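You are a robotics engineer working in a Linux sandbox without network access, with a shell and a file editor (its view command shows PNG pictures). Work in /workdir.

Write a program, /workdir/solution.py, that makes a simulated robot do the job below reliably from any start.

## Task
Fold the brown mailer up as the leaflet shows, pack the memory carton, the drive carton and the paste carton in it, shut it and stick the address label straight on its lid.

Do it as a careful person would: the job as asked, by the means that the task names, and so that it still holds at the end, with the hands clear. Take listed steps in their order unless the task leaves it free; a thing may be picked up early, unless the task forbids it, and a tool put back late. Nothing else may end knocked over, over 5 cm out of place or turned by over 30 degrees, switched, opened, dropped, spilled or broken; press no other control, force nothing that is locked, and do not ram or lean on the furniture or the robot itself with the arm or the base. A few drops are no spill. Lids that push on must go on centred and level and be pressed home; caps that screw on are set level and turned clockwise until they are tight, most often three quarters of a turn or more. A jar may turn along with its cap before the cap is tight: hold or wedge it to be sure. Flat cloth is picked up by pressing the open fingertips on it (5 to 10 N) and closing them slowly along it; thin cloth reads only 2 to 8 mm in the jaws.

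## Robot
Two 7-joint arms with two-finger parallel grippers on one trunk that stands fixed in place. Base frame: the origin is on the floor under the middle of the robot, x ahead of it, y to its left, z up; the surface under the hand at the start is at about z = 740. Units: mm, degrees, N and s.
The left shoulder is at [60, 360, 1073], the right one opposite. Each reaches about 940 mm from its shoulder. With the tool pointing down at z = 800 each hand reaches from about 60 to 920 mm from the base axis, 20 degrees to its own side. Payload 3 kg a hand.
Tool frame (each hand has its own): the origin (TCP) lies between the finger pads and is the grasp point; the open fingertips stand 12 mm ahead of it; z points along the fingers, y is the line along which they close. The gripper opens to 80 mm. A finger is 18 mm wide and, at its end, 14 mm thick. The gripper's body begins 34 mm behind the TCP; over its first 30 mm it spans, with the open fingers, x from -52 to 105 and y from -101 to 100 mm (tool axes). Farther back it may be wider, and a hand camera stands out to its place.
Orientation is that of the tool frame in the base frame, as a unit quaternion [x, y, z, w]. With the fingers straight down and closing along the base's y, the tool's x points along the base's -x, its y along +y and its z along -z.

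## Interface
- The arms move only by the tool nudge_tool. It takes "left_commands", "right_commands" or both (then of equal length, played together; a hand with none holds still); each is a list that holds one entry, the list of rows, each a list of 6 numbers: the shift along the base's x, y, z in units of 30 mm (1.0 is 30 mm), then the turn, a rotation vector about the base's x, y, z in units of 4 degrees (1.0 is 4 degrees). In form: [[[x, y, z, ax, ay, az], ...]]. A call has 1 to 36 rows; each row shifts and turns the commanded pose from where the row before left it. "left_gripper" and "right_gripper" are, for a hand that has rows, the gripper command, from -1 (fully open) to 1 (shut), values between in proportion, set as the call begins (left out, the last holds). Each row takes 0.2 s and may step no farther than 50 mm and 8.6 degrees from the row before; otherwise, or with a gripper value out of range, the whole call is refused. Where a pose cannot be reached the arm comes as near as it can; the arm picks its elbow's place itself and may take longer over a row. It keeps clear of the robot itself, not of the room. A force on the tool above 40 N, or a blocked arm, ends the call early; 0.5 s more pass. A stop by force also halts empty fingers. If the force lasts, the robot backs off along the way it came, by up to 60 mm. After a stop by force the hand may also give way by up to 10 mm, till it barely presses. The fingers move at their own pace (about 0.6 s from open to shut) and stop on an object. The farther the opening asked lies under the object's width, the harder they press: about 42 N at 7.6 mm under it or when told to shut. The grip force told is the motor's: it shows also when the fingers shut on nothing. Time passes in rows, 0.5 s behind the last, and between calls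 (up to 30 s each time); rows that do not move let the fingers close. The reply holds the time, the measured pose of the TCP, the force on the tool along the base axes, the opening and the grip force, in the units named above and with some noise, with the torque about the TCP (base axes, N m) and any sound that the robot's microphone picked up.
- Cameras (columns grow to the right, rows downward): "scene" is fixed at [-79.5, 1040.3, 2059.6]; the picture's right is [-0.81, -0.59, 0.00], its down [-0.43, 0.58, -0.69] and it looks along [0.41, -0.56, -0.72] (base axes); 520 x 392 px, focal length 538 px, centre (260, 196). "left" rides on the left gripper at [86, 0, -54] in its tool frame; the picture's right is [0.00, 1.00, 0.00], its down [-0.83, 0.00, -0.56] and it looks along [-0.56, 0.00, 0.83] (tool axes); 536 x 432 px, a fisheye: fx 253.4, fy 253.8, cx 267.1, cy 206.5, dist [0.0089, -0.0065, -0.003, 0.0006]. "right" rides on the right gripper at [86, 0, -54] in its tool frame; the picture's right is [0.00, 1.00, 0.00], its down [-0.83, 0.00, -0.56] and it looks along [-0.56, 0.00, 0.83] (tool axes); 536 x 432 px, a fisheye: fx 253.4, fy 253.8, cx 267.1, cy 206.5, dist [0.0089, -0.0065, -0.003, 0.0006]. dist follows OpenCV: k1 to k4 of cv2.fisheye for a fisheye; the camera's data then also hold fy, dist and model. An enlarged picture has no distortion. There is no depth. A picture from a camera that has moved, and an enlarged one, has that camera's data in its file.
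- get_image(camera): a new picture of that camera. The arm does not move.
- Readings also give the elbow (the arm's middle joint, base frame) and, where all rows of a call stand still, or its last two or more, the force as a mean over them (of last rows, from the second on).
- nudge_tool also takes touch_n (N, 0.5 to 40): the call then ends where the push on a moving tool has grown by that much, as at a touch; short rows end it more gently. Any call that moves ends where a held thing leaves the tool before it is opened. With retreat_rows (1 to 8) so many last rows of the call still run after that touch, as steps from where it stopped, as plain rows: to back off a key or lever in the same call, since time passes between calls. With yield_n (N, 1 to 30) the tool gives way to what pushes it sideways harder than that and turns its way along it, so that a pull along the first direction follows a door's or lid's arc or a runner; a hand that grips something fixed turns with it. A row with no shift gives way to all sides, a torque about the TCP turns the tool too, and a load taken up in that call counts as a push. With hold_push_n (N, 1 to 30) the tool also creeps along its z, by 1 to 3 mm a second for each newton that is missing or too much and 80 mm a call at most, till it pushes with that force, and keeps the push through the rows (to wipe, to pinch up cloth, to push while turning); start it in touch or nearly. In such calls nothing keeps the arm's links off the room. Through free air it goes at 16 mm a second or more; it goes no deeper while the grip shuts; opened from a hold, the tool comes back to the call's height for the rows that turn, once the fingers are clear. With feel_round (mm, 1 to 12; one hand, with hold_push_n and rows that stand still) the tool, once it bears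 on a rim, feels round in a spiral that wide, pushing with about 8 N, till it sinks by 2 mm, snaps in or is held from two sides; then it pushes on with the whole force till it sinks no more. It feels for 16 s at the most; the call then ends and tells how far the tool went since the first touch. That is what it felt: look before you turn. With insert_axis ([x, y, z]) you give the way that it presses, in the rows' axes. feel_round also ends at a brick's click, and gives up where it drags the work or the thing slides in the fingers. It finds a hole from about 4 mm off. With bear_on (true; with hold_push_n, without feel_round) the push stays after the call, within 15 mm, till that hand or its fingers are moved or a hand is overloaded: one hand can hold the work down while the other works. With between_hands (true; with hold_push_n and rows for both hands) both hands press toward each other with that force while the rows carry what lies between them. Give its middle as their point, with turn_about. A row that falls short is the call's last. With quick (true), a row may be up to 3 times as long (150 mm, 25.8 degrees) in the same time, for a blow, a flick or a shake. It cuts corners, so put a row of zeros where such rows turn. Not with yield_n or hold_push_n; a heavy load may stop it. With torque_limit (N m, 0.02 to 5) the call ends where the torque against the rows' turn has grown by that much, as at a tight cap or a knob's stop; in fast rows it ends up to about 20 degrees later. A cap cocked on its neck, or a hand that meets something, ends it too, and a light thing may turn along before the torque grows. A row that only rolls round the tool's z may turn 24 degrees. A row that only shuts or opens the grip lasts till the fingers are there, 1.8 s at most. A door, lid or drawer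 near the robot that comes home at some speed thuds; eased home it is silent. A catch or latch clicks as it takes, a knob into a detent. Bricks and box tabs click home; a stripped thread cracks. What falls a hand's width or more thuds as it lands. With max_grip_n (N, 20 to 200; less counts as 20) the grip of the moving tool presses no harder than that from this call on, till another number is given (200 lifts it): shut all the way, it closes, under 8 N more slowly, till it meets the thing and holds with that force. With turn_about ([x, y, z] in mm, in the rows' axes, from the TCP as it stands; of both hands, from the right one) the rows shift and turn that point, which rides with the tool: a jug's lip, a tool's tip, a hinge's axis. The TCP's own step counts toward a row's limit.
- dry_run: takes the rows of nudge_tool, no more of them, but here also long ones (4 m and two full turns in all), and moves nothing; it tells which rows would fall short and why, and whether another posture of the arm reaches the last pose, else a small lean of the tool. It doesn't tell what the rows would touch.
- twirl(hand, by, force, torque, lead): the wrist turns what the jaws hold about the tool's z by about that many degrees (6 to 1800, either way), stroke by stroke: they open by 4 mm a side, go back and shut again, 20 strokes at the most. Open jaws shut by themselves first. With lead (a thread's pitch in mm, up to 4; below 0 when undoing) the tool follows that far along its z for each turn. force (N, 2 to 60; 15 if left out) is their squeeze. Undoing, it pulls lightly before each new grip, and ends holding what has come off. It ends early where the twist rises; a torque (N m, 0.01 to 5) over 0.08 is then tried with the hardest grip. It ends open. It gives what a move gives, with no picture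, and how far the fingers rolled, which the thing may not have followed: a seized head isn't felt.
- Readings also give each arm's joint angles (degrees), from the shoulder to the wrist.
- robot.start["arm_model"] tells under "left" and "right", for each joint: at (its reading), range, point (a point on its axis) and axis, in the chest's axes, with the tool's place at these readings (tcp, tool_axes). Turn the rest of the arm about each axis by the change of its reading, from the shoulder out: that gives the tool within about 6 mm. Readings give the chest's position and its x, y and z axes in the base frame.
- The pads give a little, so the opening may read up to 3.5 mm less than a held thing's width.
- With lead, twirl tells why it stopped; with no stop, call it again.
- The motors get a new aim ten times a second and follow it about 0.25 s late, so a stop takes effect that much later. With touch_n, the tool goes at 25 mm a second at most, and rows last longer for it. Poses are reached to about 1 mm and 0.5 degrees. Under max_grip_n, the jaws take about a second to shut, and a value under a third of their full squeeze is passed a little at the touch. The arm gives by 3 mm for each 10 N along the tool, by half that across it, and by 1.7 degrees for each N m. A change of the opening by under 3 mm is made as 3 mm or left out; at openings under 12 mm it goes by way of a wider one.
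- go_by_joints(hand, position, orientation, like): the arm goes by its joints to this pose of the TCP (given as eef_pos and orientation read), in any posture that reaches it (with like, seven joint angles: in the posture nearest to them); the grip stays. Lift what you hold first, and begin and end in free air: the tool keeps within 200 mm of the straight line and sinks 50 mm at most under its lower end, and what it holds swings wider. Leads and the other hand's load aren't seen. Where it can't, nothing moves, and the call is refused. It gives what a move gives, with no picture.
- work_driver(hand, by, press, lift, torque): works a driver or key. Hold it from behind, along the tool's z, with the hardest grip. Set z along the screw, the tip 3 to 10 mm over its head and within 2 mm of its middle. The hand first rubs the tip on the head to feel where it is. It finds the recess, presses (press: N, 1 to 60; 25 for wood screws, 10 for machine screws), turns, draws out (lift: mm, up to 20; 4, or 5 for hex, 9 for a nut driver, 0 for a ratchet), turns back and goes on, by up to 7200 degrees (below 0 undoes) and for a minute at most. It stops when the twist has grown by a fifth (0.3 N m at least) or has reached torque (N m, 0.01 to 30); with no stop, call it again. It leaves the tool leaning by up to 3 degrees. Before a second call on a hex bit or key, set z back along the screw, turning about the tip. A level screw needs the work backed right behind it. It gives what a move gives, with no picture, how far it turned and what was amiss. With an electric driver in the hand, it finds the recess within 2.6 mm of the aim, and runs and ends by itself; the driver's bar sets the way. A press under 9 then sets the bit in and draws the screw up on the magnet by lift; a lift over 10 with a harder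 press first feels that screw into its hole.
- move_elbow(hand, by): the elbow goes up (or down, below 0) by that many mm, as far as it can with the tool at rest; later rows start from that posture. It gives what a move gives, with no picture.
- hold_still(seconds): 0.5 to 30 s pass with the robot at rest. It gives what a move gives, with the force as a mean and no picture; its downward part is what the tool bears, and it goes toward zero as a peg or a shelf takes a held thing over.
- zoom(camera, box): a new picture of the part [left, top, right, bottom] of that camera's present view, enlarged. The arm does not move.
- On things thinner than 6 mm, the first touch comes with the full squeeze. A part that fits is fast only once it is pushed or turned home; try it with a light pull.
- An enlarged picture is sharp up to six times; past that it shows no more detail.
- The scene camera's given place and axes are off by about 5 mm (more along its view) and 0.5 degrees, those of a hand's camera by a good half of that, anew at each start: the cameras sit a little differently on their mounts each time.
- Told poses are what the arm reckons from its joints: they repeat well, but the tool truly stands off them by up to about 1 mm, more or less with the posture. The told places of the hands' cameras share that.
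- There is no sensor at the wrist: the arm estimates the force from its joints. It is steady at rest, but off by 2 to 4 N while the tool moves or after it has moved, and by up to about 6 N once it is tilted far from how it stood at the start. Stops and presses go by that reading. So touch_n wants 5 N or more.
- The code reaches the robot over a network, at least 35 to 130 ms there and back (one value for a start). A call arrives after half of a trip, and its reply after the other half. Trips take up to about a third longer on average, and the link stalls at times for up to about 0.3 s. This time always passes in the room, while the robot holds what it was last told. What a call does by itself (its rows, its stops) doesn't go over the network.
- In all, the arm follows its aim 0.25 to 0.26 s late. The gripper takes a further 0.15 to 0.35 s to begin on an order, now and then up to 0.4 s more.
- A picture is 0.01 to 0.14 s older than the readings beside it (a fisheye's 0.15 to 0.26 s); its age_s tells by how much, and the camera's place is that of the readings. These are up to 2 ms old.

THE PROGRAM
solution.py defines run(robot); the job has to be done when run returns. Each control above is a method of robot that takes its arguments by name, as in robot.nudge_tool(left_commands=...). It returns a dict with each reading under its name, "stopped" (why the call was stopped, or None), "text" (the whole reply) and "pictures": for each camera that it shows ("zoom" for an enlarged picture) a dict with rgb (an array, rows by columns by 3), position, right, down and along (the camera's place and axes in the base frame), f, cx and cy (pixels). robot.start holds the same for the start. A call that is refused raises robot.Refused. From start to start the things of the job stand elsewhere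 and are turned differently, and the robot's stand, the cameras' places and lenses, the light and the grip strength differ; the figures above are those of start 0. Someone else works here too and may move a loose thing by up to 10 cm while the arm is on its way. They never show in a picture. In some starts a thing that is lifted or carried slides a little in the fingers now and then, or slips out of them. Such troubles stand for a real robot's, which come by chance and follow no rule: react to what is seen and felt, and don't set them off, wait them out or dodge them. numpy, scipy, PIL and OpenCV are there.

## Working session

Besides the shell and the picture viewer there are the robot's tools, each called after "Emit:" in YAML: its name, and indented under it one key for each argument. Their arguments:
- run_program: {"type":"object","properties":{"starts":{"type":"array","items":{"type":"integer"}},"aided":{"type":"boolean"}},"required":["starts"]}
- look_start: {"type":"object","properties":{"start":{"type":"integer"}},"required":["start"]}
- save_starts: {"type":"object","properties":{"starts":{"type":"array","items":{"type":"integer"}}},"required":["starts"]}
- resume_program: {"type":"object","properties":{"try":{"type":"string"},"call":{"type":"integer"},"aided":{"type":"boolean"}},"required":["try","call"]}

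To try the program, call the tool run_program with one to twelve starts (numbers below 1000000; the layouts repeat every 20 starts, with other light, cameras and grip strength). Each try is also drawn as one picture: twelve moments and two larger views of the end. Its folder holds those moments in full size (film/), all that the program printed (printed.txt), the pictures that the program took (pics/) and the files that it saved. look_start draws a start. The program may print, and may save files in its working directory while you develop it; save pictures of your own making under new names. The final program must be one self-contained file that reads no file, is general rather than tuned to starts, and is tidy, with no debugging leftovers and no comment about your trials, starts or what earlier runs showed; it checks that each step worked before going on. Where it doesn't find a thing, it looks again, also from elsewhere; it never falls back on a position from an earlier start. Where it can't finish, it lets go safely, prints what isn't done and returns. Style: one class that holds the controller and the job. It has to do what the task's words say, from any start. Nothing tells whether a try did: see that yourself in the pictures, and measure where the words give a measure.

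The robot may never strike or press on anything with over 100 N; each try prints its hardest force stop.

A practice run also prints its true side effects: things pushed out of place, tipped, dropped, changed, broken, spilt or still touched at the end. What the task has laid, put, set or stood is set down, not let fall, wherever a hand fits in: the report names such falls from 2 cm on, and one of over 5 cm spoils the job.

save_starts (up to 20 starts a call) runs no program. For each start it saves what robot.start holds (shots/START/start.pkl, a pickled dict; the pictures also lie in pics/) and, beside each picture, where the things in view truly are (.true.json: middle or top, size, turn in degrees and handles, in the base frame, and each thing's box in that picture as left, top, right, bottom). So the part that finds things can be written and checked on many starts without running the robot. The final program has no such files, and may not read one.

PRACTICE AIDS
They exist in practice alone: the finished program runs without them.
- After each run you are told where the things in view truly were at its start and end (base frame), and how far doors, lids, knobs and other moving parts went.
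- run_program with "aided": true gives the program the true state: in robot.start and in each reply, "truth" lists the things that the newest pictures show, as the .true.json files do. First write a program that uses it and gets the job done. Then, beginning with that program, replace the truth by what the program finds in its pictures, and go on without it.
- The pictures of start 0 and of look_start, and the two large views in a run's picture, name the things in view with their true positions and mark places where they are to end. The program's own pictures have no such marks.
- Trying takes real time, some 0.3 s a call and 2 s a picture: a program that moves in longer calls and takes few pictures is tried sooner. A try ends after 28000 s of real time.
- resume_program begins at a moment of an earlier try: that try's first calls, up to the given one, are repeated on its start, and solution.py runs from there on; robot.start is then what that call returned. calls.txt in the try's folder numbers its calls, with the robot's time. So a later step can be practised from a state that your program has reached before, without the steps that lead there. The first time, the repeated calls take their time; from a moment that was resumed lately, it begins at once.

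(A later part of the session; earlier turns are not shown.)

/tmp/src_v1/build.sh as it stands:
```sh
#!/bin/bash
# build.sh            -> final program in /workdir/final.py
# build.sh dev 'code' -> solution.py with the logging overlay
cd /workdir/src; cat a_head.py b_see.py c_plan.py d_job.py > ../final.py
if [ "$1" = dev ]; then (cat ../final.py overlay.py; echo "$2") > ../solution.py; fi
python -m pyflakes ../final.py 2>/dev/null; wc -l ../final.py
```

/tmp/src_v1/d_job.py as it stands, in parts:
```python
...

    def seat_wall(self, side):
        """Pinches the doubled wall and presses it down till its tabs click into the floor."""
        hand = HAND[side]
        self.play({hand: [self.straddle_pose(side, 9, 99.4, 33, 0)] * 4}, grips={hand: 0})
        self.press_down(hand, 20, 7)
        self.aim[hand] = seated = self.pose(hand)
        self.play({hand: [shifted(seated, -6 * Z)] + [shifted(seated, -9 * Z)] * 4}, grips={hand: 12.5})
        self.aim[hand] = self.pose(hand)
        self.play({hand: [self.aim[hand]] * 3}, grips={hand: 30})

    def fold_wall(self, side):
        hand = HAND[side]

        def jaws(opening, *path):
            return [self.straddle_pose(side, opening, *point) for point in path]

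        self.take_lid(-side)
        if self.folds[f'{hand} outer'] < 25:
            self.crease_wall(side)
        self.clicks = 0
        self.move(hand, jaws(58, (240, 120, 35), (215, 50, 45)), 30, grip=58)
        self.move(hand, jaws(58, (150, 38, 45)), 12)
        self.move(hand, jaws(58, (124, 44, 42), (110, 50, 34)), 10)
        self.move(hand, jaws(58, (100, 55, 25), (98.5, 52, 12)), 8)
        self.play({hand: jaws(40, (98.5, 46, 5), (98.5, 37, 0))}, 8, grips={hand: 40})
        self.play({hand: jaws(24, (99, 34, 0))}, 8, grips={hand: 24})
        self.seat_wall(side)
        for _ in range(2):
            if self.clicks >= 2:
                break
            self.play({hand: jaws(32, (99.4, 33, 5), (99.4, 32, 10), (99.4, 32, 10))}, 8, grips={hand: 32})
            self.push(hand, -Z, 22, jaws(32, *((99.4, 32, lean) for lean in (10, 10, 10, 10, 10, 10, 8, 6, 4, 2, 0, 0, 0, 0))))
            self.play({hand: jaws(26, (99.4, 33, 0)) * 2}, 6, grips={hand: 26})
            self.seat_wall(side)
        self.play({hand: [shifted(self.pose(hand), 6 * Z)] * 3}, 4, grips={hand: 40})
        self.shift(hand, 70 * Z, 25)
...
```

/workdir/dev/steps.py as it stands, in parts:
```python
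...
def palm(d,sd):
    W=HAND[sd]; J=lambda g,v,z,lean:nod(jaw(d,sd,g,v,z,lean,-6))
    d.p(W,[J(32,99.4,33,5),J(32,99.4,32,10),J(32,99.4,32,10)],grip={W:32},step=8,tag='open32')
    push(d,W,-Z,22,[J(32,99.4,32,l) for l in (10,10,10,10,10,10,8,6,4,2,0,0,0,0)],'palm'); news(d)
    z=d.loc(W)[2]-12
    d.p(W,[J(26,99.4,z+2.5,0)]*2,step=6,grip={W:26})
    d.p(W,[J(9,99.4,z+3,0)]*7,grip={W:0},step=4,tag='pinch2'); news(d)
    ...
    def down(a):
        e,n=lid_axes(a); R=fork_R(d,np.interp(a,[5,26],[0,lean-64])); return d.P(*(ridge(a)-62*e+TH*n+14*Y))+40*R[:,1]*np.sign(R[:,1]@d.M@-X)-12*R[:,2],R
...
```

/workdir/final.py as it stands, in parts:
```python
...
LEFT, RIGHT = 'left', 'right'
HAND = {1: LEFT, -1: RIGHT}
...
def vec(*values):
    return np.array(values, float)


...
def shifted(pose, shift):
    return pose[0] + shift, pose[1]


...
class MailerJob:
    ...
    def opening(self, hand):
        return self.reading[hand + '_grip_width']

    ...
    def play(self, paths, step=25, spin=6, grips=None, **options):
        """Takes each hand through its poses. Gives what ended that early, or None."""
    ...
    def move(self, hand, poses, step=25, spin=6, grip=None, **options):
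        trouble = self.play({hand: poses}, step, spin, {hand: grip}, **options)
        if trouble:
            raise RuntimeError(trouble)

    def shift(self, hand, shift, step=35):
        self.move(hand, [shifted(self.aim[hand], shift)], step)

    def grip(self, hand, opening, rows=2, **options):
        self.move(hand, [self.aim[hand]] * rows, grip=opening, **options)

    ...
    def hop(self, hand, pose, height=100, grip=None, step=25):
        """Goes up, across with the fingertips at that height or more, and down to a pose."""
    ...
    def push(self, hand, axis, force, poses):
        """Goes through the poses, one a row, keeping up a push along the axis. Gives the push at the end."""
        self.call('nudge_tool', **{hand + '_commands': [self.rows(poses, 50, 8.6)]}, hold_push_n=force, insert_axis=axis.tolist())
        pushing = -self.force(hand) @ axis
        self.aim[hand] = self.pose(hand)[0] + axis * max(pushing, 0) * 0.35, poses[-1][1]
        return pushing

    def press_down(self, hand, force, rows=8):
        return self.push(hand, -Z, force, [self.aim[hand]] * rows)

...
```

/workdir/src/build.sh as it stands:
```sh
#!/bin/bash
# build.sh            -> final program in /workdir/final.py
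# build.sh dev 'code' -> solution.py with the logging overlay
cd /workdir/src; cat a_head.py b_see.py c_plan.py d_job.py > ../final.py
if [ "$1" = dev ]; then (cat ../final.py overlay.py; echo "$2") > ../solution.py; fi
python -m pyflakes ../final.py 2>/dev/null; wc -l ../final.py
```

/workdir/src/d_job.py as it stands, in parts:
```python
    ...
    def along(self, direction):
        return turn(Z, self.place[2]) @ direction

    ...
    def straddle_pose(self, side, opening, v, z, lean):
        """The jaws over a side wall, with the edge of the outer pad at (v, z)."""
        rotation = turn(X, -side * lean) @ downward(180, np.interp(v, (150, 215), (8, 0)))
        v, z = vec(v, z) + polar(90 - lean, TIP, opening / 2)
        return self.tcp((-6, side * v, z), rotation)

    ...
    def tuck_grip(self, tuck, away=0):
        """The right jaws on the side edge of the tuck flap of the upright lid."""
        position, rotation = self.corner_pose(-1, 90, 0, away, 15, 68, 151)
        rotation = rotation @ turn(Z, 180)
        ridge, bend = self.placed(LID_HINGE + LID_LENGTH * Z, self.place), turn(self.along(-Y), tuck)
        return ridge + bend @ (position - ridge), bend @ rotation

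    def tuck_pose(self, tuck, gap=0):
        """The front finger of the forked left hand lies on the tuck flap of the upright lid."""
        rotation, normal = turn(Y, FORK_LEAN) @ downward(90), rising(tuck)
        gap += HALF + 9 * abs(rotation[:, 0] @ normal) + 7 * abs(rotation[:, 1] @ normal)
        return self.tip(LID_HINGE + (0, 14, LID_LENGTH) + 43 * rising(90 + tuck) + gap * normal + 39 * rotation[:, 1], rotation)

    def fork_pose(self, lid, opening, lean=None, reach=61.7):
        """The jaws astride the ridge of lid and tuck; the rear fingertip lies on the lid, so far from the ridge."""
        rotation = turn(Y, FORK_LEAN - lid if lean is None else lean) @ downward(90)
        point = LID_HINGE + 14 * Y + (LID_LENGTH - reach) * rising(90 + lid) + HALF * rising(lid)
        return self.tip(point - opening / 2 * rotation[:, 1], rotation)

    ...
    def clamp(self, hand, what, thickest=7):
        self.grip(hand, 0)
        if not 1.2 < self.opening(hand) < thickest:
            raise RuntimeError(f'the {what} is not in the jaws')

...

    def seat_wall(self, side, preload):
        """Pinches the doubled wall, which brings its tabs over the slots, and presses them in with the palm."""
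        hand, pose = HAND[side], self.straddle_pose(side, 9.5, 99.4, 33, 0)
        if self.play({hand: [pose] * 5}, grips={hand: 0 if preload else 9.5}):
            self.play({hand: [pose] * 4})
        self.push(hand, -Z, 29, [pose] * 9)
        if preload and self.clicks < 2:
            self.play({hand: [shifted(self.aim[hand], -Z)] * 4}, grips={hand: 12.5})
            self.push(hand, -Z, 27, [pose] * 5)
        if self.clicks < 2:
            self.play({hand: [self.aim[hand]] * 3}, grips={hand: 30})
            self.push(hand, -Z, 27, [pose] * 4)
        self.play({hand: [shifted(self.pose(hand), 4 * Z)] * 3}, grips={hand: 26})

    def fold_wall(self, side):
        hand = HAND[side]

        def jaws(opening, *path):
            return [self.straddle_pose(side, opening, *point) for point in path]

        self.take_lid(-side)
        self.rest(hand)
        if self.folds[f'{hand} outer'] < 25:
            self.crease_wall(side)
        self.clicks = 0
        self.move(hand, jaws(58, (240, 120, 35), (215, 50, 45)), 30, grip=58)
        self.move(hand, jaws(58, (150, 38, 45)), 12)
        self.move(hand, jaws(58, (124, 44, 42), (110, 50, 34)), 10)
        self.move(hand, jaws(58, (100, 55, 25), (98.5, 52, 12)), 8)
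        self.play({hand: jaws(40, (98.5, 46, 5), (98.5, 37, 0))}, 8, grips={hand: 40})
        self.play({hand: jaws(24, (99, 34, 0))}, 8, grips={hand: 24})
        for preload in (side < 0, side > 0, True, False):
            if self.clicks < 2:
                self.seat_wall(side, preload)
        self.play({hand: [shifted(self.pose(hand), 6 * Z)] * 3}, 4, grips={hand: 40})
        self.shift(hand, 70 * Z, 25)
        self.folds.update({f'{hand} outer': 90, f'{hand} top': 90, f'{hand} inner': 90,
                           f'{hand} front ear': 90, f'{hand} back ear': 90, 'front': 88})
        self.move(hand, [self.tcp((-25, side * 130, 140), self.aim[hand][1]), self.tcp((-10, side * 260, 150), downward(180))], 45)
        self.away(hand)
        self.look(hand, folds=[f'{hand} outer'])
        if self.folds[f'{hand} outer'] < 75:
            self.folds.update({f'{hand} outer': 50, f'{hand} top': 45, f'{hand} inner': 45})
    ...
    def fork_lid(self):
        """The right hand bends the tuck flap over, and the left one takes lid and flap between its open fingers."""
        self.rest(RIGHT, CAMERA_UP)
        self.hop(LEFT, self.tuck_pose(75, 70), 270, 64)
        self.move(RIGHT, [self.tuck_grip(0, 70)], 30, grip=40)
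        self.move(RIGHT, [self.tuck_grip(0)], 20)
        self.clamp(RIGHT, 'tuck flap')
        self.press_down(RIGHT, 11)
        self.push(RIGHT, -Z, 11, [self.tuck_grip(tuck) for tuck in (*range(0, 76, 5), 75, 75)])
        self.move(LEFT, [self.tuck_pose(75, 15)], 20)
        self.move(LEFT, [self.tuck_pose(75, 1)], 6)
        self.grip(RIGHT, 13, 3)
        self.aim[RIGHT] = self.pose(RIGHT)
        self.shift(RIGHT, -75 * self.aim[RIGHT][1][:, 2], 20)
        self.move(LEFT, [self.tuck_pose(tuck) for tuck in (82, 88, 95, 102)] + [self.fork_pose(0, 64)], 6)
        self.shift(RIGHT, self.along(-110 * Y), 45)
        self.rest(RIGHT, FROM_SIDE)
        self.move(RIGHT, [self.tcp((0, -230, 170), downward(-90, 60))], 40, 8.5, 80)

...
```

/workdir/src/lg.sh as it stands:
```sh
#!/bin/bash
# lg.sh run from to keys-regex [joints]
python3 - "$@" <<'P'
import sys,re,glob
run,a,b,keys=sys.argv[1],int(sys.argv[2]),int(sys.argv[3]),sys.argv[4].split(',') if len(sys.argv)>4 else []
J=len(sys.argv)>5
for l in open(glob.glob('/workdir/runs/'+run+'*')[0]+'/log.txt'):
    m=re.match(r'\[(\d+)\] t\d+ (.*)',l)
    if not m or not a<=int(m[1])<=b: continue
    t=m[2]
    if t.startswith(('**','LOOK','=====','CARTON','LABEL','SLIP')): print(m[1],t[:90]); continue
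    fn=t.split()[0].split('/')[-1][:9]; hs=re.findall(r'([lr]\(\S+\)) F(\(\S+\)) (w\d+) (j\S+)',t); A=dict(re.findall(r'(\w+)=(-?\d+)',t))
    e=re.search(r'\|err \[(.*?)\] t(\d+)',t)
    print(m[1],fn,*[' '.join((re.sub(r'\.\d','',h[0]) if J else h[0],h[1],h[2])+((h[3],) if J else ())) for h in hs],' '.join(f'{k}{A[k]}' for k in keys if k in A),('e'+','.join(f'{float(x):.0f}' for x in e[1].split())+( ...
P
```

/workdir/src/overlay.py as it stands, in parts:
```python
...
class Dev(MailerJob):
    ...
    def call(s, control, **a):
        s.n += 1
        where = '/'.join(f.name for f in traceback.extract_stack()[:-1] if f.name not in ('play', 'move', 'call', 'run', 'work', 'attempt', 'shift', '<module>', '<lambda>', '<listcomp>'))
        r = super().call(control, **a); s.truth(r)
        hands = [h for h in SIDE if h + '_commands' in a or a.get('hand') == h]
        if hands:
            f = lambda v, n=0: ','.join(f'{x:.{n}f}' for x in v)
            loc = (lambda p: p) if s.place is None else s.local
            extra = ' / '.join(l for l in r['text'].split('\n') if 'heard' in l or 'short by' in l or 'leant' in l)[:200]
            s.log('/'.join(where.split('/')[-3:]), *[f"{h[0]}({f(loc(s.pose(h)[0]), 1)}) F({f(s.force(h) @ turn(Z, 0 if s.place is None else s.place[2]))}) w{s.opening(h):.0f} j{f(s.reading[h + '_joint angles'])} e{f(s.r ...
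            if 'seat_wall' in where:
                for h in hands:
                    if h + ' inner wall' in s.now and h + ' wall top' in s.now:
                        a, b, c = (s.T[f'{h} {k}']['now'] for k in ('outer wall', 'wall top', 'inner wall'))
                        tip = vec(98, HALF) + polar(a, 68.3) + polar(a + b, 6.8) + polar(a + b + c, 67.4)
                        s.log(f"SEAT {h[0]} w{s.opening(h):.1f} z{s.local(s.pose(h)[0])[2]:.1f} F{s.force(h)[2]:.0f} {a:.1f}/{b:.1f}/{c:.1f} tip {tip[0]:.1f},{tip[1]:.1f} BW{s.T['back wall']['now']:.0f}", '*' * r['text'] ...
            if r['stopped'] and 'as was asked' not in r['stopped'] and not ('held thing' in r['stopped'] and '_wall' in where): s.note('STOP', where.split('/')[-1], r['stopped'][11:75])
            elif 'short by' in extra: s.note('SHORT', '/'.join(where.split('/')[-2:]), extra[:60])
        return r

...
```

```bash
cd /workdir; for r in 140 141 148 149 158; do echo == $r; grep -E "SEAT" runs/076_start$r/log.txt | sed 's/\] t[0-9]* SEAT/]/; s/ tip//; s/ BW[0-9]*//; s/\.[0-9]\//\//g' | awk '{printf "%s|", $0; if (NR%3==0) print ""}'; echo; done; src/lg.sh 076_start141 484 484 L J
```

```text
== 140
[265] l w12.8 z46.3 F1 90/46/125.9 84.3,7.4 |[266] l w11.3 z41.9 F30 90/58/118.7 88.3,5.9 |[267] l w29.9 z42.8 F1 89/49/115.2 74.8,9.4 |
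[268] l w29.9 z38.6 F19 89/91/72.8 72.5,5.2 |[269] l w26.1 z41.5 F-2 89/69/98.8 77.8,6.4 |[270] l w9.0 z43.5 F-2 90/68/111.4 91.7,4.7 |
[271] l w9.3 z40.0 F28 90/80/100.2 91.6,3.4 **|[272] l w26.4 z42.8 F-1 89/79/100.2 90.5,3.6 |[325] r w14.5 z45.9 F4 90/39/129.7 80.8,8.6 |
[326] r w9.0 z41.9 F30 90/57/121.5 91.1,5.9 |[327] r w12.2 z41.7 F5 90/61/114.5 87.1,5.7 |[328] r w13.0 z40.4 F26 89/70/104.9 86.0,4.8 |
[329] r w30.2 z42.0 F1 89/55/107.8 72.9,9.4 |[330] r w30.2 z38.6 F20 89/90/71.4 70.7,5.9 |[331] r w26.1 z41.3 F1 89/68/97.6 75.6,7.1 |
[332] r w9.3 z44.8 F-0 90/66/113.4 91.6,4.9 |[333] r w13.9 z40.4 F28 89/71/102.0 83.9,4.9 |[334] r w30.4 z41.3 F1 88/65/98.4 72.9,8.3 |
[335] r w30.2 z38.4 F24 89/90/73.7 73.0,5.1 |[336] r w26.4 z41.4 F-0 88/69/94.6 73.7,7.5 |[337] r w9.0 z43.1 F1 90/68/111.9 91.7,4.8 |
[338] r w9.3 z41.0 F28 90/73/106.6 91.7,4.1 |[339] r w12.5 z38.5 F23 90/90/90.2 91.4,2.2 **|[340] r w12.5 z38.4 F29 90/90/90.2 91.4,2.2 |
[341] r w25.5 z41.9 F0 89/88/90.5 90.5,2.4 |
== 141
[247] l w11.2 z43.9 F1 90/50/124.2 86.9,6.7 |[248] l w10.5 z40.6 F28 89/69/108.6 89.4,4.7 |[249] l w30.4 z41.7 F1 89/56/108.4 75.2,8.5 |
[250] l w30.4 z38.3 F23 89/89/74.2 72.8,5.2 |[251] l w26.2 z42.5 F-0 89/68/98.9 76.7,6.8 |[252] l w8.8 z45.3 F-1 90/68/111.4 91.7,4.7 |
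[253] l w8.8 z45.2 F30 90/68/111.3 91.7,4.7 |[254] l w12.9 z40.7 F2 89/69/106.9 87.4,4.8 |[255] l w12.9 z40.3 F26 90/69/106.8 87.4,4.7 |
[256] l w30.1 z41.0 F2 88/67/96.5 73.2,8.0 |[257] l w30.1 z38.3 F26 89/89/73.6 71.6,5.7 |[258] l w26.2 z42.7 F1 88/69/95.7 74.9,7.2 |
[259] l w8.8 z44.6 F1 90/67/112.2 91.7,4.8 |[260] l w8.8 z43.5 F27 90/68/111.8 91.7,4.8 |[261] l w12.9 z40.5 F24 90/69/107.1 87.5,4.7 |
[262] l w12.9 z40.4 F29 90/69/107.0 87.6,4.7 |[263] l w30.1 z40.9 F2 88/68/95.7 73.1,7.9 |[264] l w30.1 z38.7 F23 89/88/75.2 72.0,5.5 |
[265] l w26.2 z41.9 F0 88/71/93.8 74.8,7.0 |[266] l w9.4 z44.0 F0 90/68/111.3 91.6,4.7 |[267] l w10.1 z38.6 F28 89/88/92.0 91.7,2.5 **|
[268] l w26.2 z42.8 F-1 89/87/92.2 90.5,2.6 |[321] r w9.8 z46.7 F5 90/49/126.5 88.5,6.7 |[322] r w8.8 z45.5 F30 90/59/120.3 91.5,5.7 |
[323] r w14.7 z40.3 F16 89/72/100.0 83.0,4.9 |[324] r w14.7 z40.3 F27 89/72/100.5 83.1,4.9 |[325] r w30.1 z41.8 F2 88/57/104.6 72.1,9.5 |
[326] r w30.1 z38.5 F22 89/90/70.9 70.0,6.1 |[327] r w26.2 z41.6 F-1 88/68/95.4 73.5,7.7 |[328] r w9.4 z44.1 F-1 90/68/111.9 91.6,4.8 |
[329] r w10.1 z38.9 F28 90/87/92.8 91.6,2.5 **|[330] r w26.2 z41.6 F-1 89/86/93.0 90.5,2.7 |
== 148
[285] l w10.9 z46.1 F0 90/47/127.2 86.4,7.1 |[286] l w10.9 z42.2 F28 90/56/120.6 88.3,6.1 |[287] l w29.9 z43.1 F1 89/48/116.5 75.4,9.3 |
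[288] l w29.9 z38.8 F20 89/90/73.2 72.6,5.2 |[289] l w26.2 z41.4 F-3 89/71/97.0 77.6,6.3 |[290] l w8.8 z45.0 F-2 90/68/111.6 91.7,4.8 |
[291] l w8.8 z42.5 F29 90/68/111.6 91.5,4.7 |[292] l w12.9 z40.9 F26 90/69/107.0 87.5,4.7 |[293] l w12.9 z40.9 F28 90/69/107.0 87.6,4.6 |
[294] l w30.3 z41.6 F3 89/67/96.8 73.3,7.8 |[295] l w30.3 z38.7 F24 89/91/72.6 72.6,5.1 |[296] l w26.2 z41.6 F-1 89/71/94.5 75.7,6.7 |
[297] l w8.8 z44.7 F-2 90/66/113.7 91.7,5.0 |[298] l w8.8 z43.1 F28 90/66/113.4 91.8,4.9 |[299] l w12.9 z40.8 F27 90/69/107.3 88.3,4.7 |
[300] l w12.9 z40.8 F27 90/70/107.3 88.4,4.6 |[301] l w29.9 z41.5 F1 89/67/98.6 75.3,7.3 |[302] l w29.9 z39.1 F22 89/85/80.8 75.5,5.0 |
[303] l w26.2 z41.6 F-2 89/71/96.6 77.6,6.2 |[304] l w10.2 z43.5 F-0 89/69/110.2 91.1,4.7 |[305] l w10.5 z38.8 F28 89/89/91.1 91.7,2.4 **|
[306] l w25.8 z41.6 F-1 89/87/92.3 90.5,2.7 |[372] r w10.2 z46.2 F5 90/50/125.8 87.9,6.7 |[373] r w8.8 z45.1 F28 90/59/120.6 91.7,5.7 |
[374] r w12.2 z41.0 F17 90/69/106.2 86.8,4.8 |[375] r w12.2 z38.5 F26 90/88/91.6 91.5,2.4 **|[376] r w26.2 z43.7 F0 89/87/91.9 90.5,2.6 |

== 149
[281] l w16.6 z46.7 F1 90/35/130.7 77.9,9.6 |[282] l w12.2 z42.2 F29 90/52/122.4 86.2,6.6 |[283] l w30.2 z43.0 F2 89/44/118.7 74.1,10.0 |
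[284] l w29.9 z38.8 F18 89/87/75.1 71.6,5.9 |[285] l w25.9 z42.7 F-1 89/66/100.4 76.4,7.1 |[286] l w9.0 z44.6 F-1 90/65/114.3 91.7,5.0 |
[287] l w9.0 z42.3 F30 90/67/112.3 91.6,4.8 |[288] l w11.9 z40.4 F27 90/69/108.4 89.0,4.6 |[289] l w11.9 z40.4 F27 90/69/108.3 88.9,4.6 |
[290] l w30.6 z41.1 F3 88/68/96.2 73.6,7.8 |[291] l w30.2 z38.5 F25 89/90/73.7 73.1,5.0 |[292] l w26.6 z42.4 F-1 89/68/97.8 76.0,7.0 |
[293] l w9.0 z44.4 F0 90/68/111.8 91.7,4.8 |[294] l w9.0 z43.4 F28 90/71/108.7 91.7,4.4 |[295] l w12.2 z38.2 F19 90/90/88.9 90.5,2.1 **|
[296] l w12.2 z38.1 F26 90/90/88.9 90.5,2.1 |[297] l w26.3 z42.5 F-1 89/90/89.0 90.5,2.3 |[350] r w19.4 z47.5 F4 89/93/69.2 71.7,5.1 |
[351] r w19.1 z47.5 F30 89/92/71.0 71.9,5.0 |[352] r w19.1 z47.5 F32 89/91/71.8 72.0,5.1 |[353] r w19.1 z47.5 F27 89/91/72.2 72.2,5.0 |
[354] r w30.2 z48.8 F0 88/82/74.2 64.4,9.8 |[355] r w30.2 z38.7 F18 89/96/64.7 69.1,5.4 |[356] r w26.6 z42.6 F-0 89/93/68.4 70.1,5.7 |
[357] r w17.6 z45.8 F2 89/83/84.3 76.7,5.0 |[358] r w17.3 z43.3 F28 90/79/88.5 76.9,5.0 |[359] r w30.2 z44.2 F1 88/75/85.8 69.4,8.5 |
[360] r w30.2 z38.6 F22 89/93/68.1 69.7,5.9 |[361] r w26.3 z42.0 F0 89/87/77.1 73.2,5.5 |[362] r w9.4 z44.2 F0 89/74/105.4 91.7,4.0 |
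[363] r w9.4 z42.8 F28 90/80/99.4 91.6,3.3 **|[364] r w26.3 z45.6 F-0 89/81/98.1 90.5,3.3 |
== 158
[334] l w9.8 z47.0 F7 89/69/109.1 89.9,4.7 |[335] l w9.8 z41.1 F30 89/69/109.7 90.5,4.7 |[336] l w30.2 z41.4 F-0 89/74/105.0 90.4,4.1 |
[337] l w30.2 z38.8 F25 90/88/92.2 91.7,2.4 **|[338] l w26.2 z42.7 F-0 89/87/92.0 90.5,2.6 |[391] r w8.8 z45.3 F1 90/53/124.9 90.6,6.3 |
[392] r w8.6 z44.9 F29 90/58/120.7 91.6,5.7 |[393] r w12.2 z39.2 F15 90/82/97.8 91.1,3.1 **|[394] r w12.5 z38.4 F28 90/88/92.0 91.7,2.4 |
[395] r w26.6 z41.0 F1 89/87/92.2 90.5,2.6 |
484 ** JUMP brown mailer [31.  2. -1.]
484 push r(13,-79,186) (-0,-0,7) w2 j23,19,-9,138,113,80,-54 L13  
```

```bash
cd /workdir; src/lg.sh 076_start140 322 341 ROW,RWT,RIW,e | grep -v SEAT; src/lg.sh 076_start141 244 268 LOW,LWT,LIW,e | grep -v SEAT; src/lg.sh 076_start149 346 352 ROW,RWT,RIW,RFE,RBE,e
```

```text
322 fold_wall r(-5.9,-73.5,70.8) (-0,-3,2) w58 ROW90 RWT12 RIW92 e2,0,-0 
323 fold_wall r(-5.6,-78.8,50.3) (-2,-0,2) w39 ROW90 RWT13 RIW126 e1,-2,1 
324 fold_wall r(-5.7,-86.5,47.0) (1,2,1) w24 ROW90 RWT19 RIW137 e1,-1,1 
325 seat_wall r(-6.1,-95.5,45.9) (-1,-3,4) w14 ROW90 RWT39 RIW130 e2,3,-0 
326 push r(-5.7,-97.9,41.9) (-2,-15,30) w9 ROW90 RWT58 RIW122 e2,3,-0 
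327 seat_wall r(-5.9,-96.4,41.7) (1,1,5) w12 ROW90 RWT61 RIW114 e2,2,-0 
327 ** STOP seat_wall row 3 (right hand): the force on the tool passed its limit at 40
328 push r(-6.2,-95.7,40.4) (-2,-3,26) w13 ROW90 RWT70 RIW105 e2,2,-0 
329 seat_wall r(-5.9,-95.4,42.0) (-0,1,1) w30 ROW89 RWT55 RIW108 e1,2,-0 
330 push r(-5.8,-93.7,38.6) (-1,1,20) w30 ROW89 RWT91 RIW71 e1,2,-0 
331 seat_wall r(-5.8,-96.1,41.3) (0,1,1) w26 ROW89 RWT68 RIW98 e-0,3,-0 
332 seat_wall r(-6.2,-95.1,44.8) (-1,-3,-0) w9 ROW90 RWT66 RIW113 e-1,0,1 
333 push r(-5.9,-94.2,40.4) (-2,-7,28) w14 ROW90 RWT72 RIW102 e-0,1,-0 
334 seat_wall r(-6.2,-95.2,41.3) (-0,1,1) w30 ROW89 RWT65 RIW98 e-0,2,1 
335 push r(-6.2,-93.5,38.4) (-3,-2,24) w30 ROW89 RWT91 RIW74 e-0,2,1 
336 seat_wall r(-5.6,-94.7,41.4) (-1,1,-0) w26 ROW89 RWT70 RIW95 e-0,2,-0 
337 seat_wall r(-5.6,-96.7,43.1) (-1,-2,1) w9 ROW90 RWT68 RIW112 e-1,1,-0 t1 
338 push r(-6.1,-96.2,41.0) (-2,-8,28) w9 ROW90 RWT74 RIW107 e-1,1,-0 
339 seat_wall r(-6.4,-94.9,38.5) (-2,-4,23) w12 ROW90 RWT90 RIW90 e-1,1,-0 CLICKCLICK
340 push r(-6.4,-94.8,38.4) (-4,-5,29) w12 ROW90 RWT90 RIW90 e-1,1,-0 
341 seat_wall r(-5.5,-95.9,41.9) (0,-0,0) w26 ROW90 RWT89 RIW90 e-1,2,-0 
244 fold_wall l(-5.4,73.3,69.3) (1,0,1) w58 LOW90 LWT11 LIW94 e2,1,0 
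245 fold_wall l(-4.4,79.7,49.0) (1,4,3) w38 LOW90 LWT12 LIW128 e2,2,0 
246 fold_wall l(-4.9,86.7,46.0) (1,-3,2) w24 LOW90 LWT21 LIW135 e2,2,0 
247 seat_wall l(-5.6,94.2,43.9) (1,-5,1) w11 LOW90 LWT51 LIW124 e2,1,0 
248 push l(-5.6,94.9,40.6) (-2,3,28) w10 LOW90 LWT70 LIW109 e2,1,0 
249 seat_wall l(-5.5,95.2,41.7) (1,-1,1) w30 LOW89 LWT57 LIW108 e2,1,0 
250 push l(-5.6,93.0,38.3) (0,-1,23) w30 LOW89 LWT90 LIW74 e2,1,0 
251 seat_wall l(-5.5,94.8,42.5) (1,-1,-0) w26 LOW89 LWT68 LIW99 e2,1,0 
252 seat_wall l(-6.3,96.1,45.3) (1,-5,-1) w9 LOW90 LWT69 LIW111 e4,-0,0 
253 push l(-6.3,95.9,45.2) (-3,4,30) w9 LOW90 LWT69 LIW111 e4,-0,0 
254 seat_wall l(-5.7,95.4,40.7) (1,-3,2) w13 LOW90 LWT70 LIW107 e4,-0,0 
254 ** STOP seat_wall row 3 (left hand): the force on the tool passed its limit at 40 
255 push l(-5.8,94.4,40.3) (1,1,26) w13 LOW90 LWT70 LIW107 e4,-0,0 
256 seat_wall l(-5.5,94.5,41.0) (0,-1,2) w30 LOW89 LWT67 LIW96 e4,-0,0 
257 push l(-5.7,92.9,38.3) (1,-2,26) w30 LOW89 LWT89 LIW74 e4,-0,0 
258 seat_wall l(-5.8,94.6,42.7) (0,-2,1) w26 LOW89 LWT70 LIW96 e4,-1,0 
259 seat_wall l(-6.5,96.6,44.6) (-0,-0,1) w9 LOW90 LWT68 LIW112 e4,-1,0 
260 push l(-6.4,95.8,43.5) (-0,4,27) w9 LOW90 LWT68 LIW112 e4,-0,0 
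261 seat_wall l(-6.9,95.0,40.5) (-3,2,24) w13 LOW90 LWT69 LIW107 e4,-0,0 
262 push l(-6.9,94.8,40.4) (-2,3,29) w13 LOW90 LWT70 LIW107 e4,-0,0 
263 seat_wall l(-6.8,94.6,40.9) (-0,-0,2) w30 LOW89 LWT68 LIW96 e4,-0,0 
264 push l(-6.6,93.1,38.7) (2,1,23) w30 LOW89 LWT88 LIW75 e4,-0,0 
265 seat_wall l(-6.5,94.2,41.9) (1,-1,0) w26 LOW89 LWT72 LIW94 e4,-0,0 
266 seat_wall l(-6.1,95.8,44.0) (1,-1,0) w9 LOW90 LWT69 LIW111 e4,-0,0 
267 push l(-6.2,95.6,38.6) (-2,4,28) w10 LOW90 LWT88 LIW92 e4,-0,0 CLICKCLICK
268 seat_wall l(-5.7,96.1,42.8) (1,-1,-1) w26 LOW90 LWT87 LIW92 e0,-0,0 
346 fold_wall r(-5.6,-93.6,77.4) (-2,-2,2) w58 ROW89 RWT67 RIW10 RFE89 RBE89 e1,2,-0 
347 fold_wall r(-6.2,-74.4,71.8) (-1,-4,3) w59 ROW90 RWT84 RIW13 RFE90 RBE90 e1,1,-0 
348 fold_wall r(-5.7,-80.1,52.3) (-2,-4,5) w41 ROW90 RWT99 RIW34 RFE91 RBE91 e1,1,-0 
349 fold_wall r(-6.1,-88.4,47.6) (-1,0,-2) w24 ROW90 RWT99 RIW58 RFE90 RBE90 e1,1,-0 
350 seat_wall r(-5.2,-93.0,47.5) (-1,2,4) w19 ROW89 RWT94 RIW69 RFE89 RBE89 e1,3,-0 
350 SEAT   
351 push r(-5.2,-92.8,47.5) (-2,-2,29) w19 ROW90 RWT92 RIW71 RFE90 RBE90 e1,3,-0 
351 SEAT   
352 seat_wall r(-5.2,-92.7,47.5) (-2,-3,32) w19 ROW90 RWT92 RIW72 RFE90 RBE90 e1,3,-0 
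352 SEAT   
```

```bash
cd /workdir; python3 - <<'P'
import re
s=open('src/d_job.py').read()
a=s.index("    def tuck_pose("); b=s.index("    def fork_pose(")
s=s[:a]+s[b:]
a=s.index("        self.hop(LEFT, self.tuck_pose(75, 70), 270, 64)"); b=s.index("        self.shift(RIGHT, self.along(-110 * Y), 45)")
s=s[:a]+'''        self.hop(LEFT, shifted(self.fork_pose(0, 64, reach=-35), self.along(15 * X)), 270, 64)
        self.move(RIGHT, [self.tuck_grip(0, 70)], 30, grip=40)
        self.move(RIGHT, [self.tuck_grip(0)], 20)
        self.clamp(RIGHT, 'tuck flap')
        self.press_down(RIGHT, 18)
        self.push(RIGHT, -Z, 18, [self.tuck_grip(tuck) for tuck in (*range(0, 86, 5), 85, 85)])
        self.move(LEFT, [shifted(self.fork_pose(0, 64, reach=30), self.along(15 * X)), self.fork_pose(0, 64, reach=38)], 10)
        self.press_down(LEFT, 10)
        self.grip(RIGHT, 13, 3)
        self.aim[RIGHT] = self.pose(RIGHT)
        self.shift(RIGHT, -75 * self.aim[RIGHT][1][:, 2], 20)
        self.move(LEFT, [self.fork_pose(0, 64)], 4)
'''+s[b:]
a=s.index("    def seat_wall("); b=s.index("    def fold_wall(")
s=s[:a]+'''    def seat_wall(self, side):
        """Pinches the doubled wall, which brings its tabs over the slots, and presses them in with the palm.

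        A hard pinch creases the wall; only a light one lets the inner wall slide down.
        """
        hand, pose, hard = HAND[side], self.straddle_pose(side, 9.5, 99.4, 33, 0), True
        for _ in range(7):
            rising = [shifted(pose, rise * Z) for rise in np.linspace(-1, 3 * hard, 6)]
            if self.play({hand: rising}, grips={hand: 0 if hard else 9.5}):
                self.play({hand: rising[2:]})
            pose = vec(*self.pose(hand)[0][:2], pose[0][2]), pose[1]
            closed = self.opening(hand) < 12.5
            if closed and not hard:
                self.push(hand, -Z, 29, [pose] * 9)
            hard = not closed
            self.play({hand: [shifted(self.pose(hand), Z)] * 3}, grips={hand: 30})
            self.push(hand, -Z, 24, [pose] * 6)
            self.play({hand: [shifted(self.pose(hand), 5 * Z)] * 2}, grips={hand: 26})
            if self.clicks >= 2:
                return

'''+s[b:]
s=s.replace('''        for preload in (side < 0, side > 0, True, False):
            if self.clicks < 2:
                self.seat_wall(side, preload)
''','''        self.seat_wall(side)
''').replace("rising = [shifted(pose, rise","pinch = [shifted(pose, rise").replace("self.play({hand: rising}","self.play({hand: pinch}").replace("rising[2:]","pinch[2:]")
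open('src/d_job.py','w').write(s)
s=open('src/overlay.py').read()
s=s.replace("'*' * r['text'].count('click')","'!' * r['text'].count('click')")
open('src/overlay.py','w').write(s)
P
ls runs/076_start141/state*.pkl | tail -4; cat > src/res.sh <<'E'
#!/bin/bash
# res.sh run n 'first step' ['extra code']
cd /workdir; code=$(python3 - "$@" <<'P'
import sys,glob,base64
d=glob.glob('/workdir/runs/'+sys.argv[1]+'*')[0]
b=base64.b64encode(open(f'{d}/state{int(sys.argv[2]):03d}.pkl','rb').read()).decode()
print(f"import base64\nDev.state=pickle.loads(base64.b64decode('{b}'))\nDev.first={sys.argv[3]!r}\nDev.override=True")
print(sys.argv[4] if len(sys.argv)>4 else '')
P
); src/build.sh dev "$code"
E
chmod +x src/res.sh; src/res.sh 076_start141 475 'shut the lid' "
_a=MailerJob.attempt
MailerJob.attempt=lambda s,w,st,*a,**k:_a(s,w,st,*a,**{**k,'tries':1})"; sed -n '474,477p' runs/076_start141/calls.txt | cut -c1-150
```

```text
runs/076_start141/state425.pkl
runs/076_start141/state433.pkl
runs/076_start141/state454.pkl
runs/076_start141/state475.pkl
1562 ../final.py
474 740.7 s hold_still
475 740.7 s get_image
476 743.0 s nudge_tool
477 748.3 s go_by_joints
```

Emit:
resume_program:
  try: "076_start141"
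  call: 475
  aided: true

```text
start 141: the program ran to its end; ended at 803 s after 29 calls; force stops 2, the hardest at 46 N; side effects: none; picture: runs/077_start141/film.png
truly, at the start (base frame, mm): brown mailer middle [388.0, 141.0, 741.0], turned -93.0 degrees; memory carton middle [341.0, -175.0, 748.0], turned 82.0 degrees; brown mailer inside top [392.0, 141.0, 743.0], turned -93.0 degrees; drive carton middle [653.0, -170.0, 748.0], turned 151.0 degrees; paste carton middle [535.0, -92.0, 748.0], turned 70.0 degrees; address label middle [647.0, 338.0, 815.0], turned -105.0 degrees; brown mailer left back ear middle [483.0, 256.0, 741.0], turned to 0.0 degrees (shut 90.0, open 0.0); brown mailer left wall top middle [397.0, 310.0, 741.0], turned to 0.0 degrees (shut 90.0, open 0.0); brown mailer left inner wall middle [399.0, 347.0, 741.0], turned to 0.0 degrees (shut 90.0, open 0.0); brown mailer left outer wall middle [395.0, 273.0, 741.0], turned to -0.0 degrees (shut 90.0, open 0.0); brown mailer left lid wing middle [573.0, 243.0, 741.0], turned to 0.0 degrees (shut 90.0, open 0.0); label feeder middle [686.0, 328.0, 777.0], turned -105.0 degrees; brown mailer back wall middle [478.0, 136.0, 741.0], turned to -0.0 degrees (shut 90.0, open 0.0); brown mailer left front ear middle [305.0, 266.0, 741.0], turned to -0.0 degrees (shut 90.0, open 0.0); brown mailer lid middle [567.0, 131.0, 741.0], turned to -0.0 degrees (shut 90.0, open 0.0); brown mailer right inner wall middle [376.0, -65.0, 741.0], turned to 0.0 degrees (shut 90.0, open 0.0)
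truly, at the end (base frame, mm): brown mailer middle [487.0, 10.0, 742.0], turned -87.0 degrees; memory carton middle [485.0, 54.0, 751.0], turned 3.0 degrees; brown mailer inside top [491.0, 10.0, 743.0], turned -87.0 degrees; drive carton middle [486.0, -38.0, 751.0], turned 3.0 degrees; paste carton middle [488.0, 6.0, 751.0], turned 3.0 degrees; address label middle [647.0, 338.0, 815.0], turned -105.0 degrees; label feeder middle [686.0, 328.0, 777.0], turned -105.0 degrees; brown mailer left lid wing middle [507.0, 98.0, 861.0], turned to 89.9 degrees (shut 90.0, open 0.0); brown mailer right lid wing middle [516.0, -84.0, 861.0], turned to 70.3 degrees (shut 90.0, open 0.0); brown mailer left wall top middle [483.0, 105.0, 810.0], turned to 86.4 degrees (shut 90.0, open 0.0); blue memory module middle [572.0, 555.0, 753.0], turned -90.0 degrees; brown mailer right wall top middle [492.0, -85.0, 809.0], turned to 94.9 degrees (shut 90.0, open 0.0); red wireless card middle [629.0, 562.0, 753.0], turned -90.0 degrees; brown mailer tuck flap middle [498.0, 11.0, 922.0], turned to 76.0 degrees (shut 90.0, open 0.0); brown mailer left back ear middle [514.0, 107.0, 774.0], turned to 89.5 degrees (shut 90.0, open 0.0); brown mailer left outer wall middle [483.0, 109.0, 776.0], turned to 89.6 degrees (shut 90.0, open 0.0)
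truly, parts that move: brown mailer left back ear turns from 90 (shut) to 0 (open) degrees: 0 at the start, -0.1 to 148.3 on the way, 89.5 at the end; brown mailer left wall top turns from 90 (shut) to 0 (open) degrees: 0 at the start, -0.6 to 89.9 on the way, 86.4 at the end; brown mailer left inner wall turns from 90 (shut) to 0 (open) degrees: 0 at the start, 0 to 134.9 on the way, 92.9 at the end; brown mailer left outer wall turns from 90 (shut) to 0 (open) degrees: -0 at the start, -2 to 90.4 on the way, 89.6 at the end; brown mailer left lid wing turns from 90 (shut) to 0 (open) degrees: 0 at the start, -0.7 to 161.1 on the way, 89.9 at the end; brown mailer back wall turns from 90 (shut) to 0 (open) degrees: -0 at the start, -0 to 91.1 on the way, 90.8 at the end; brown mailer left front ear turns from 90 (shut) to 0 (open) degrees: -0 at the start, -16.8 to 152.4 on the way, 89.5 at the end; brown mailer lid turns from 90 (shut) to 0 (open) degrees: -0 at the start, -2.4 to 20.6 on the way, 6.6 at the end
504 calls, 3 notes
```

```bash
cd /workdir; src/lg.sh 077 478 505 L,TF,LLW,RLW,e; grep -F '**' runs/077_start141/log.txt | cut -c1-200; ls runs/077_start141/film
```

```text
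478 hop l(62.7,13.7,282.6) (-1,1,-2) w64 LLW90 RLW88 e2,-1,-0 
479 hop l(62.9,13.2,245.6) (1,1,-2) w64 LLW90 RLW88 e2,-1,-0 
480 fork_lid r(55.3,-146.7,241.7) (-0,1,0) w40 LLW90 RLW88 e2,-1,-0 
481 fork_lid r(55.7,-79.2,222.6) (2,-1,-0) w40 LLW90 RLW88 e2,-1,-0 
482 grip r(55.7,-79.3,222.9) (2,-1,0) w2 LLW90 RLW88 e2,-1,-0 
483 push r(57.1,-79.3,223.0) (1,-1,17) w2 LLW90 RLW88 e2,-1,-0 
484 push r(12.0,-79.6,181.7) (0,-1,12) w2 L4 TF84 LLW90 RLW88 e1,-1,-0 t2 
485 fork_lid l(47.5,13.1,173.1) (1,1,-2) w64 L3 TF85 LLW90 RLW88 e1,-1,-0 t2 
486 push l(47.9,13.0,162.8) (1,3,9) w66 L4 TF86 LLW90 RLW88 e1,-1,-0 t2 
487 grip r(12.0,-79.5,180.2) (1,-1,4) w13 L4 TF92 LLW90 RLW89 e1,-1,-0 t2 
488 fork_lid r(-7.7,-151.9,178.3) (1,0,1) w13 L3 TF93 LLW90 RLW70 e-2,-2,0 
489 fork_lid l(47.4,12.9,149.6) (1,-1,2) w65 L4 TF107 LLW90 RLW70 e-2,-2,0 
490 fork_lid r(-8.1,-262.4,178.6) (2,2,0) w13 L4 TF107 LLW90 RLW70 e-2,-3,0 
491 rest r(3.1,-334.5,300.1) (2,1,1) w13 L4 TF107 LLW90 RLW70 e-2,-3,0 
492 swing r(9.6,-370.3,310.4) (0,0,0) w13 L4 TF107 LLW90 RLW70 e-2,-3,0 
493 fork_lid r(-0.4,-229.1,170.0) (-1,-1,2) w80 L4 TF107 LLW90 RLW70 e-2,-3,0 
494 ** JUMP brown mailer [-19.  -2.   1.]
494 shut_lid l(4.6,13.7,135.8) (9,-0,24) w64 L21 TF126 LLW90 RLW70 e17,-1,0 
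495 shut_lid l(6.1,13.7,135.8) (4,5,31) w54 L21 TF134 LLW90 RLW70 e17,-1,0 
496 shut_lid l(6.7,13.8,139.2) (-2,2,9) w54 L17 TF135 LLW90 RLW70 e19,-1,0 
496 ** STOP shut_lid row 3 (left hand): the force on the tool passed its limit at 46 
496 ** FAIL shut the lid stopped in row 3 (left hand): the force on the tool passed its limit 
497 let_go l(6.5,13.7,141.2) (-1,-0,4) w80 L15 TF120 LLW90 RLW70 e19,-1,0 
498 let_go l(17.6,14.0,217.5) (-1,-0,0) w80 L7 TF76 LLW90 RLW70 e15,-2,2 
499 let_go r(-0.1,-229.7,169.3) (-1,-1,1) w80 L7 TF76 LLW90 RLW70 e15,-2,2 
500 let_go r(-0.7,-299.2,209.2) (-1,-1,0) w80 L7 TF76 LLW90 RLW70 e15,-2,2 
501 rest l(50.0,236.3,299.5) (0,-1,0) w80 L7 TF76 LLW90 RLW70 e15,-2,2 
502 swing l(65.2,347.5,310.0) (0,-1,1) w80 L7 TF76 LLW90 RLW70 e15,-2,2 
503 rest r(5.7,-346.2,300.5) (-0,-2,1) w80 TF76 LLW90 RLW70 e15,-2,2 
504 swing r(9.1,-370.1,310.6) (0,2,-1) w80 TF76 LLW90 RLW70 e15,-2,2 
504 END TF76 LLW90 RLW70 e15,-2,2 
[494] t781 ** JUMP brown mailer [-19.  -2.   1.]
[496] t783 ** STOP shut_lid row 3 (left hand): the force on the tool passed its limit at 46 
[496] t783 ** FAIL shut the lid stopped in row 3 (left hand): the force on the tool passed its limit at 46 N (the readings are from after the stop); the commanded pose is now the measured one
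00_0s.png
01_49s.png
02_71s.png
03_108s.png
04_153s.png
05_190s.png
06_264s.png
07_329s.png
08_459s.png
09_633s.png
10_703s.png
11_803s.png
```

```bash
cd /workdir; python3 - <<'P'
s=open('src/d_job.py').read()
s=s.replace("for tuck in (*range(0, 86, 5), 85, 85)])","for tuck in (*range(0, 80, 5), 78, 78, 78)])")
s=s.replace("self.fork_pose(0, 64, reach=38)], 10)","self.fork_pose(0, 64, reach=36)], 10)")
s=s.replace('''        self.aim[RIGHT] = self.pose(RIGHT)
        self.shift(RIGHT, -75 * self.aim[RIGHT][1][:, 2], 20)
''','''        self.move(RIGHT, [shifted(self.pose(RIGHT), self.along(vec(*shift))) for shift in ((-6, -2, 2), (-30, -30, 3), (-30, -75, 3))], 20)
''')
open('src/d_job.py','w').write(s)
P
src/res.sh 076_start141 475 'shut the lid' "
_a=MailerJob.attempt
MailerJob.attempt=lambda s,w,st,*a,**k:_a(s,w,st,*a,**{**k,'tries':1})"
```

```text
1561 ../final.py
```

Emit:
resume_program:
  try: "076_start141"
  call: 475
  aided: true

```text
start 141: the program ran to its end; ended at 785 s after 20 calls; force stops 0; side effects: none; picture: runs/078_start141/film.png
truly, at the start (base frame, mm): brown mailer middle [388.0, 141.0, 741.0], turned -93.0 degrees; memory carton middle [341.0, -175.0, 748.0], turned 82.0 degrees; brown mailer inside top [392.0, 141.0, 743.0], turned -93.0 degrees; drive carton middle [653.0, -170.0, 748.0], turned 151.0 degrees; paste carton middle [535.0, -92.0, 748.0], turned 70.0 degrees; address label middle [647.0, 338.0, 815.0], turned -105.0 degrees; brown mailer left back ear middle [483.0, 256.0, 741.0], turned to 0.0 degrees (shut 90.0, open 0.0); brown mailer left wall top middle [397.0, 310.0, 741.0], turned to 0.0 degrees (shut 90.0, open 0.0); brown mailer left inner wall middle [399.0, 347.0, 741.0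], turned to 0.0 degrees (shut 90.0, open 0.0); brown mailer left outer wall middle [395.0, 273.0, 741.0], turned to -0.0 degrees (shut 90.0, open 0.0); brown mailer left lid wing middle [573.0, 243.0, 741.0], turned to 0.0 degrees (shut 90.0, open 0.0); label feeder middle [686.0, 328.0, 777.0], turned -105.0 degrees; brown mailer back wall middle [478.0, 136.0, 741.0], turned to -0.0 degrees (shut 90.0, open 0.0); brown mailer left front ear middle [305.0, 266.0, 741.0], turned to -0.0 degrees (shut 90.0, open 0.0); brown mailer lid middle [567.0, 131.0, 741.0], turned to -0.0 degrees (shut 90.0, open 0.0); brown mailer right inner wall middle [376.0, -65.0, 741.0], turned to 0.0 degrees (shut 90.0, open 0.0)
truly, at the end (base frame, mm): brown mailer middle [505.0, 3.0, 741.0], turned -87.0 degrees; memory carton middle [501.0, 45.0, 751.0], turned 4.0 degrees; brown mailer inside top [509.0, 3.0, 743.0], turned -87.0 degrees; drive carton middle [505.0, -46.0, 751.0], turned 3.0 degrees; paste carton middle [504.0, -2.0, 751.0], turned 4.0 degrees; address label middle [647.0, 338.0, 815.0], turned -105.0 degrees; label feeder middle [686.0, 328.0, 777.0], turned -105.0 degrees; brown mailer right lid wing middle [537.0, -91.0, 861.0], turned to 70.1 degrees (shut 90.0, open 0.0); brown mailer left lid wing middle [525.0, 91.0, 861.0], turned to 89.9 degrees (shut 90.0, open 0.0); blue memory module middle [572.0, 555.0, 753.0], turned -90.0 degrees; brown mailer left wall top middle [499.0, 98.0, 810.0], turned to 86.5 degrees (shut 90.0, open 0.0); brown mailer right wall top middle [511.0, -92.0, 810.0], turned to 85.1 degrees (shut 90.0, open 0.0); red wireless card middle [629.0, 562.0, 753.0], turned -90.0 degrees; brown mailer tuck flap middle [524.0, 4.0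, 937.0], turned to 46.6 degrees (shut 90.0, open 0.0); purple usb board middle [686.0, 544.0, 755.0], turned -90.0 degrees; brown mailer left outer wall middle [499.0, 101.0, 776.0], turned to 89.6 degrees (shut 90.0, open 0.0)
truly, parts that move: brown mailer left back ear turns from 90 (shut) to 0 (open) degrees: 0 at the start, 0 to 0 on the way, 0 at the end; brown mailer left wall top turns from 90 (shut) to 0 (open) degrees: 0 at the start, 0 to 86.7 on the way, 86.5 at the end; brown mailer left inner wall turns from 90 (shut) to 0 (open) degrees: 0 at the start, 0 to 92.9 on the way, 92.9 at the end; brown mailer left outer wall turns from 90 (shut) to 0 (open) degrees: -0 at the start, -0 to 89.6 on the way, 89.6 at the end; brown mailer left lid wing turns from 90 (shut) to 0 (open) degrees: 0 at the start, 0 to 90 on the way, 89.9 at the end; brown mailer back wall turns from 90 (shut) to 0 (open) degrees: -0 at the start, -0 to 90.2 on the way, 90.2 at the end; brown mailer left front ear turns from 90 (shut) to 0 (open) degrees: -0 at the start, -0 to -0 on the way, -0 at the end; brown mailer lid turns from 90 (shut) to 0 (open) degrees: -0 at the start, -0.5 to 18.2 on the way, 6.2 at the end
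495 calls, 4 notes
```

```bash
cd /workdir; src/lg.sh 078 484 600 L,TF,LLW,RLW,e | cut -c1-130
```

```text
484 push r(13.8,-79.5,186.6) (-0,0,12) w2 L5 TF78 LLW90 RLW88 e-0,-1,-0 t3 
485 fork_lid l(48.2,13.4,175.6) (3,1,-1) w64 L2 TF80 LLW90 RLW88 e-0,-1,-0 t1 
486 push l(48.3,13.1,167.1) (3,4,10) w65 TF82 LLW90 RLW88 e1,-1,-0 
487 grip r(13.1,-79.6,184.7) (1,0,2) w13 L3 TF83 LLW90 RLW88 e-0,-1,-0 
487 ** STOP grip row 3 (left hand): the held thing left the tool; the commanded p
487 ** FAIL shut the lid stopped in row 3 (left hand): the held thing left the tool; the comma
488 let_go l(46.8,12.5,164.6) (2,2,-0) w80 L5 TF70 LLW90 RLW88 e-0,-1,-0 
489 let_go l(107.5,12.3,210.0) (2,1,-3) w80 L5 TF67 LLW90 RLW88 e-0,-1,-0 
489 ** SHORT _run_code/let_go left hand out of reach, approached as far as the arm can: ro
490 let_go r(12.5,-78.9,186.9) (-2,0,9) w38 L18 TF47 LLW90 RLW90 e-0,-1,-0 t6 
491 let_go r(-7.4,-155.8,190.4) (3,1,2) w40 L6 TF47 LLW90 RLW70 e-3,5,2 
492 rest l(105.5,13.3,232.6) (0,1,-3) w80 L6 TF47 LLW90 RLW70 e-3,5,2 
492 ** SHORT let_go/rest left hand out of reach, approached as far as the arm can: ro
493 swing l(65.4,347.8,310.2) (-0,-0,-1) w80 L6 TF47 LLW90 RLW70 e-3,5,2 
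494 rest r(3.8,-299.1,299.7) (2,1,1) w40 L6 TF47 LLW90 RLW70 e-3,5,2 
495 swing r(9.6,-370.3,309.9) (-0,2,-0) w40 TF47 LLW90 RLW70 e-3,5,2 
495 END TF47 LLW90 RLW70 e-3,5,2 
```

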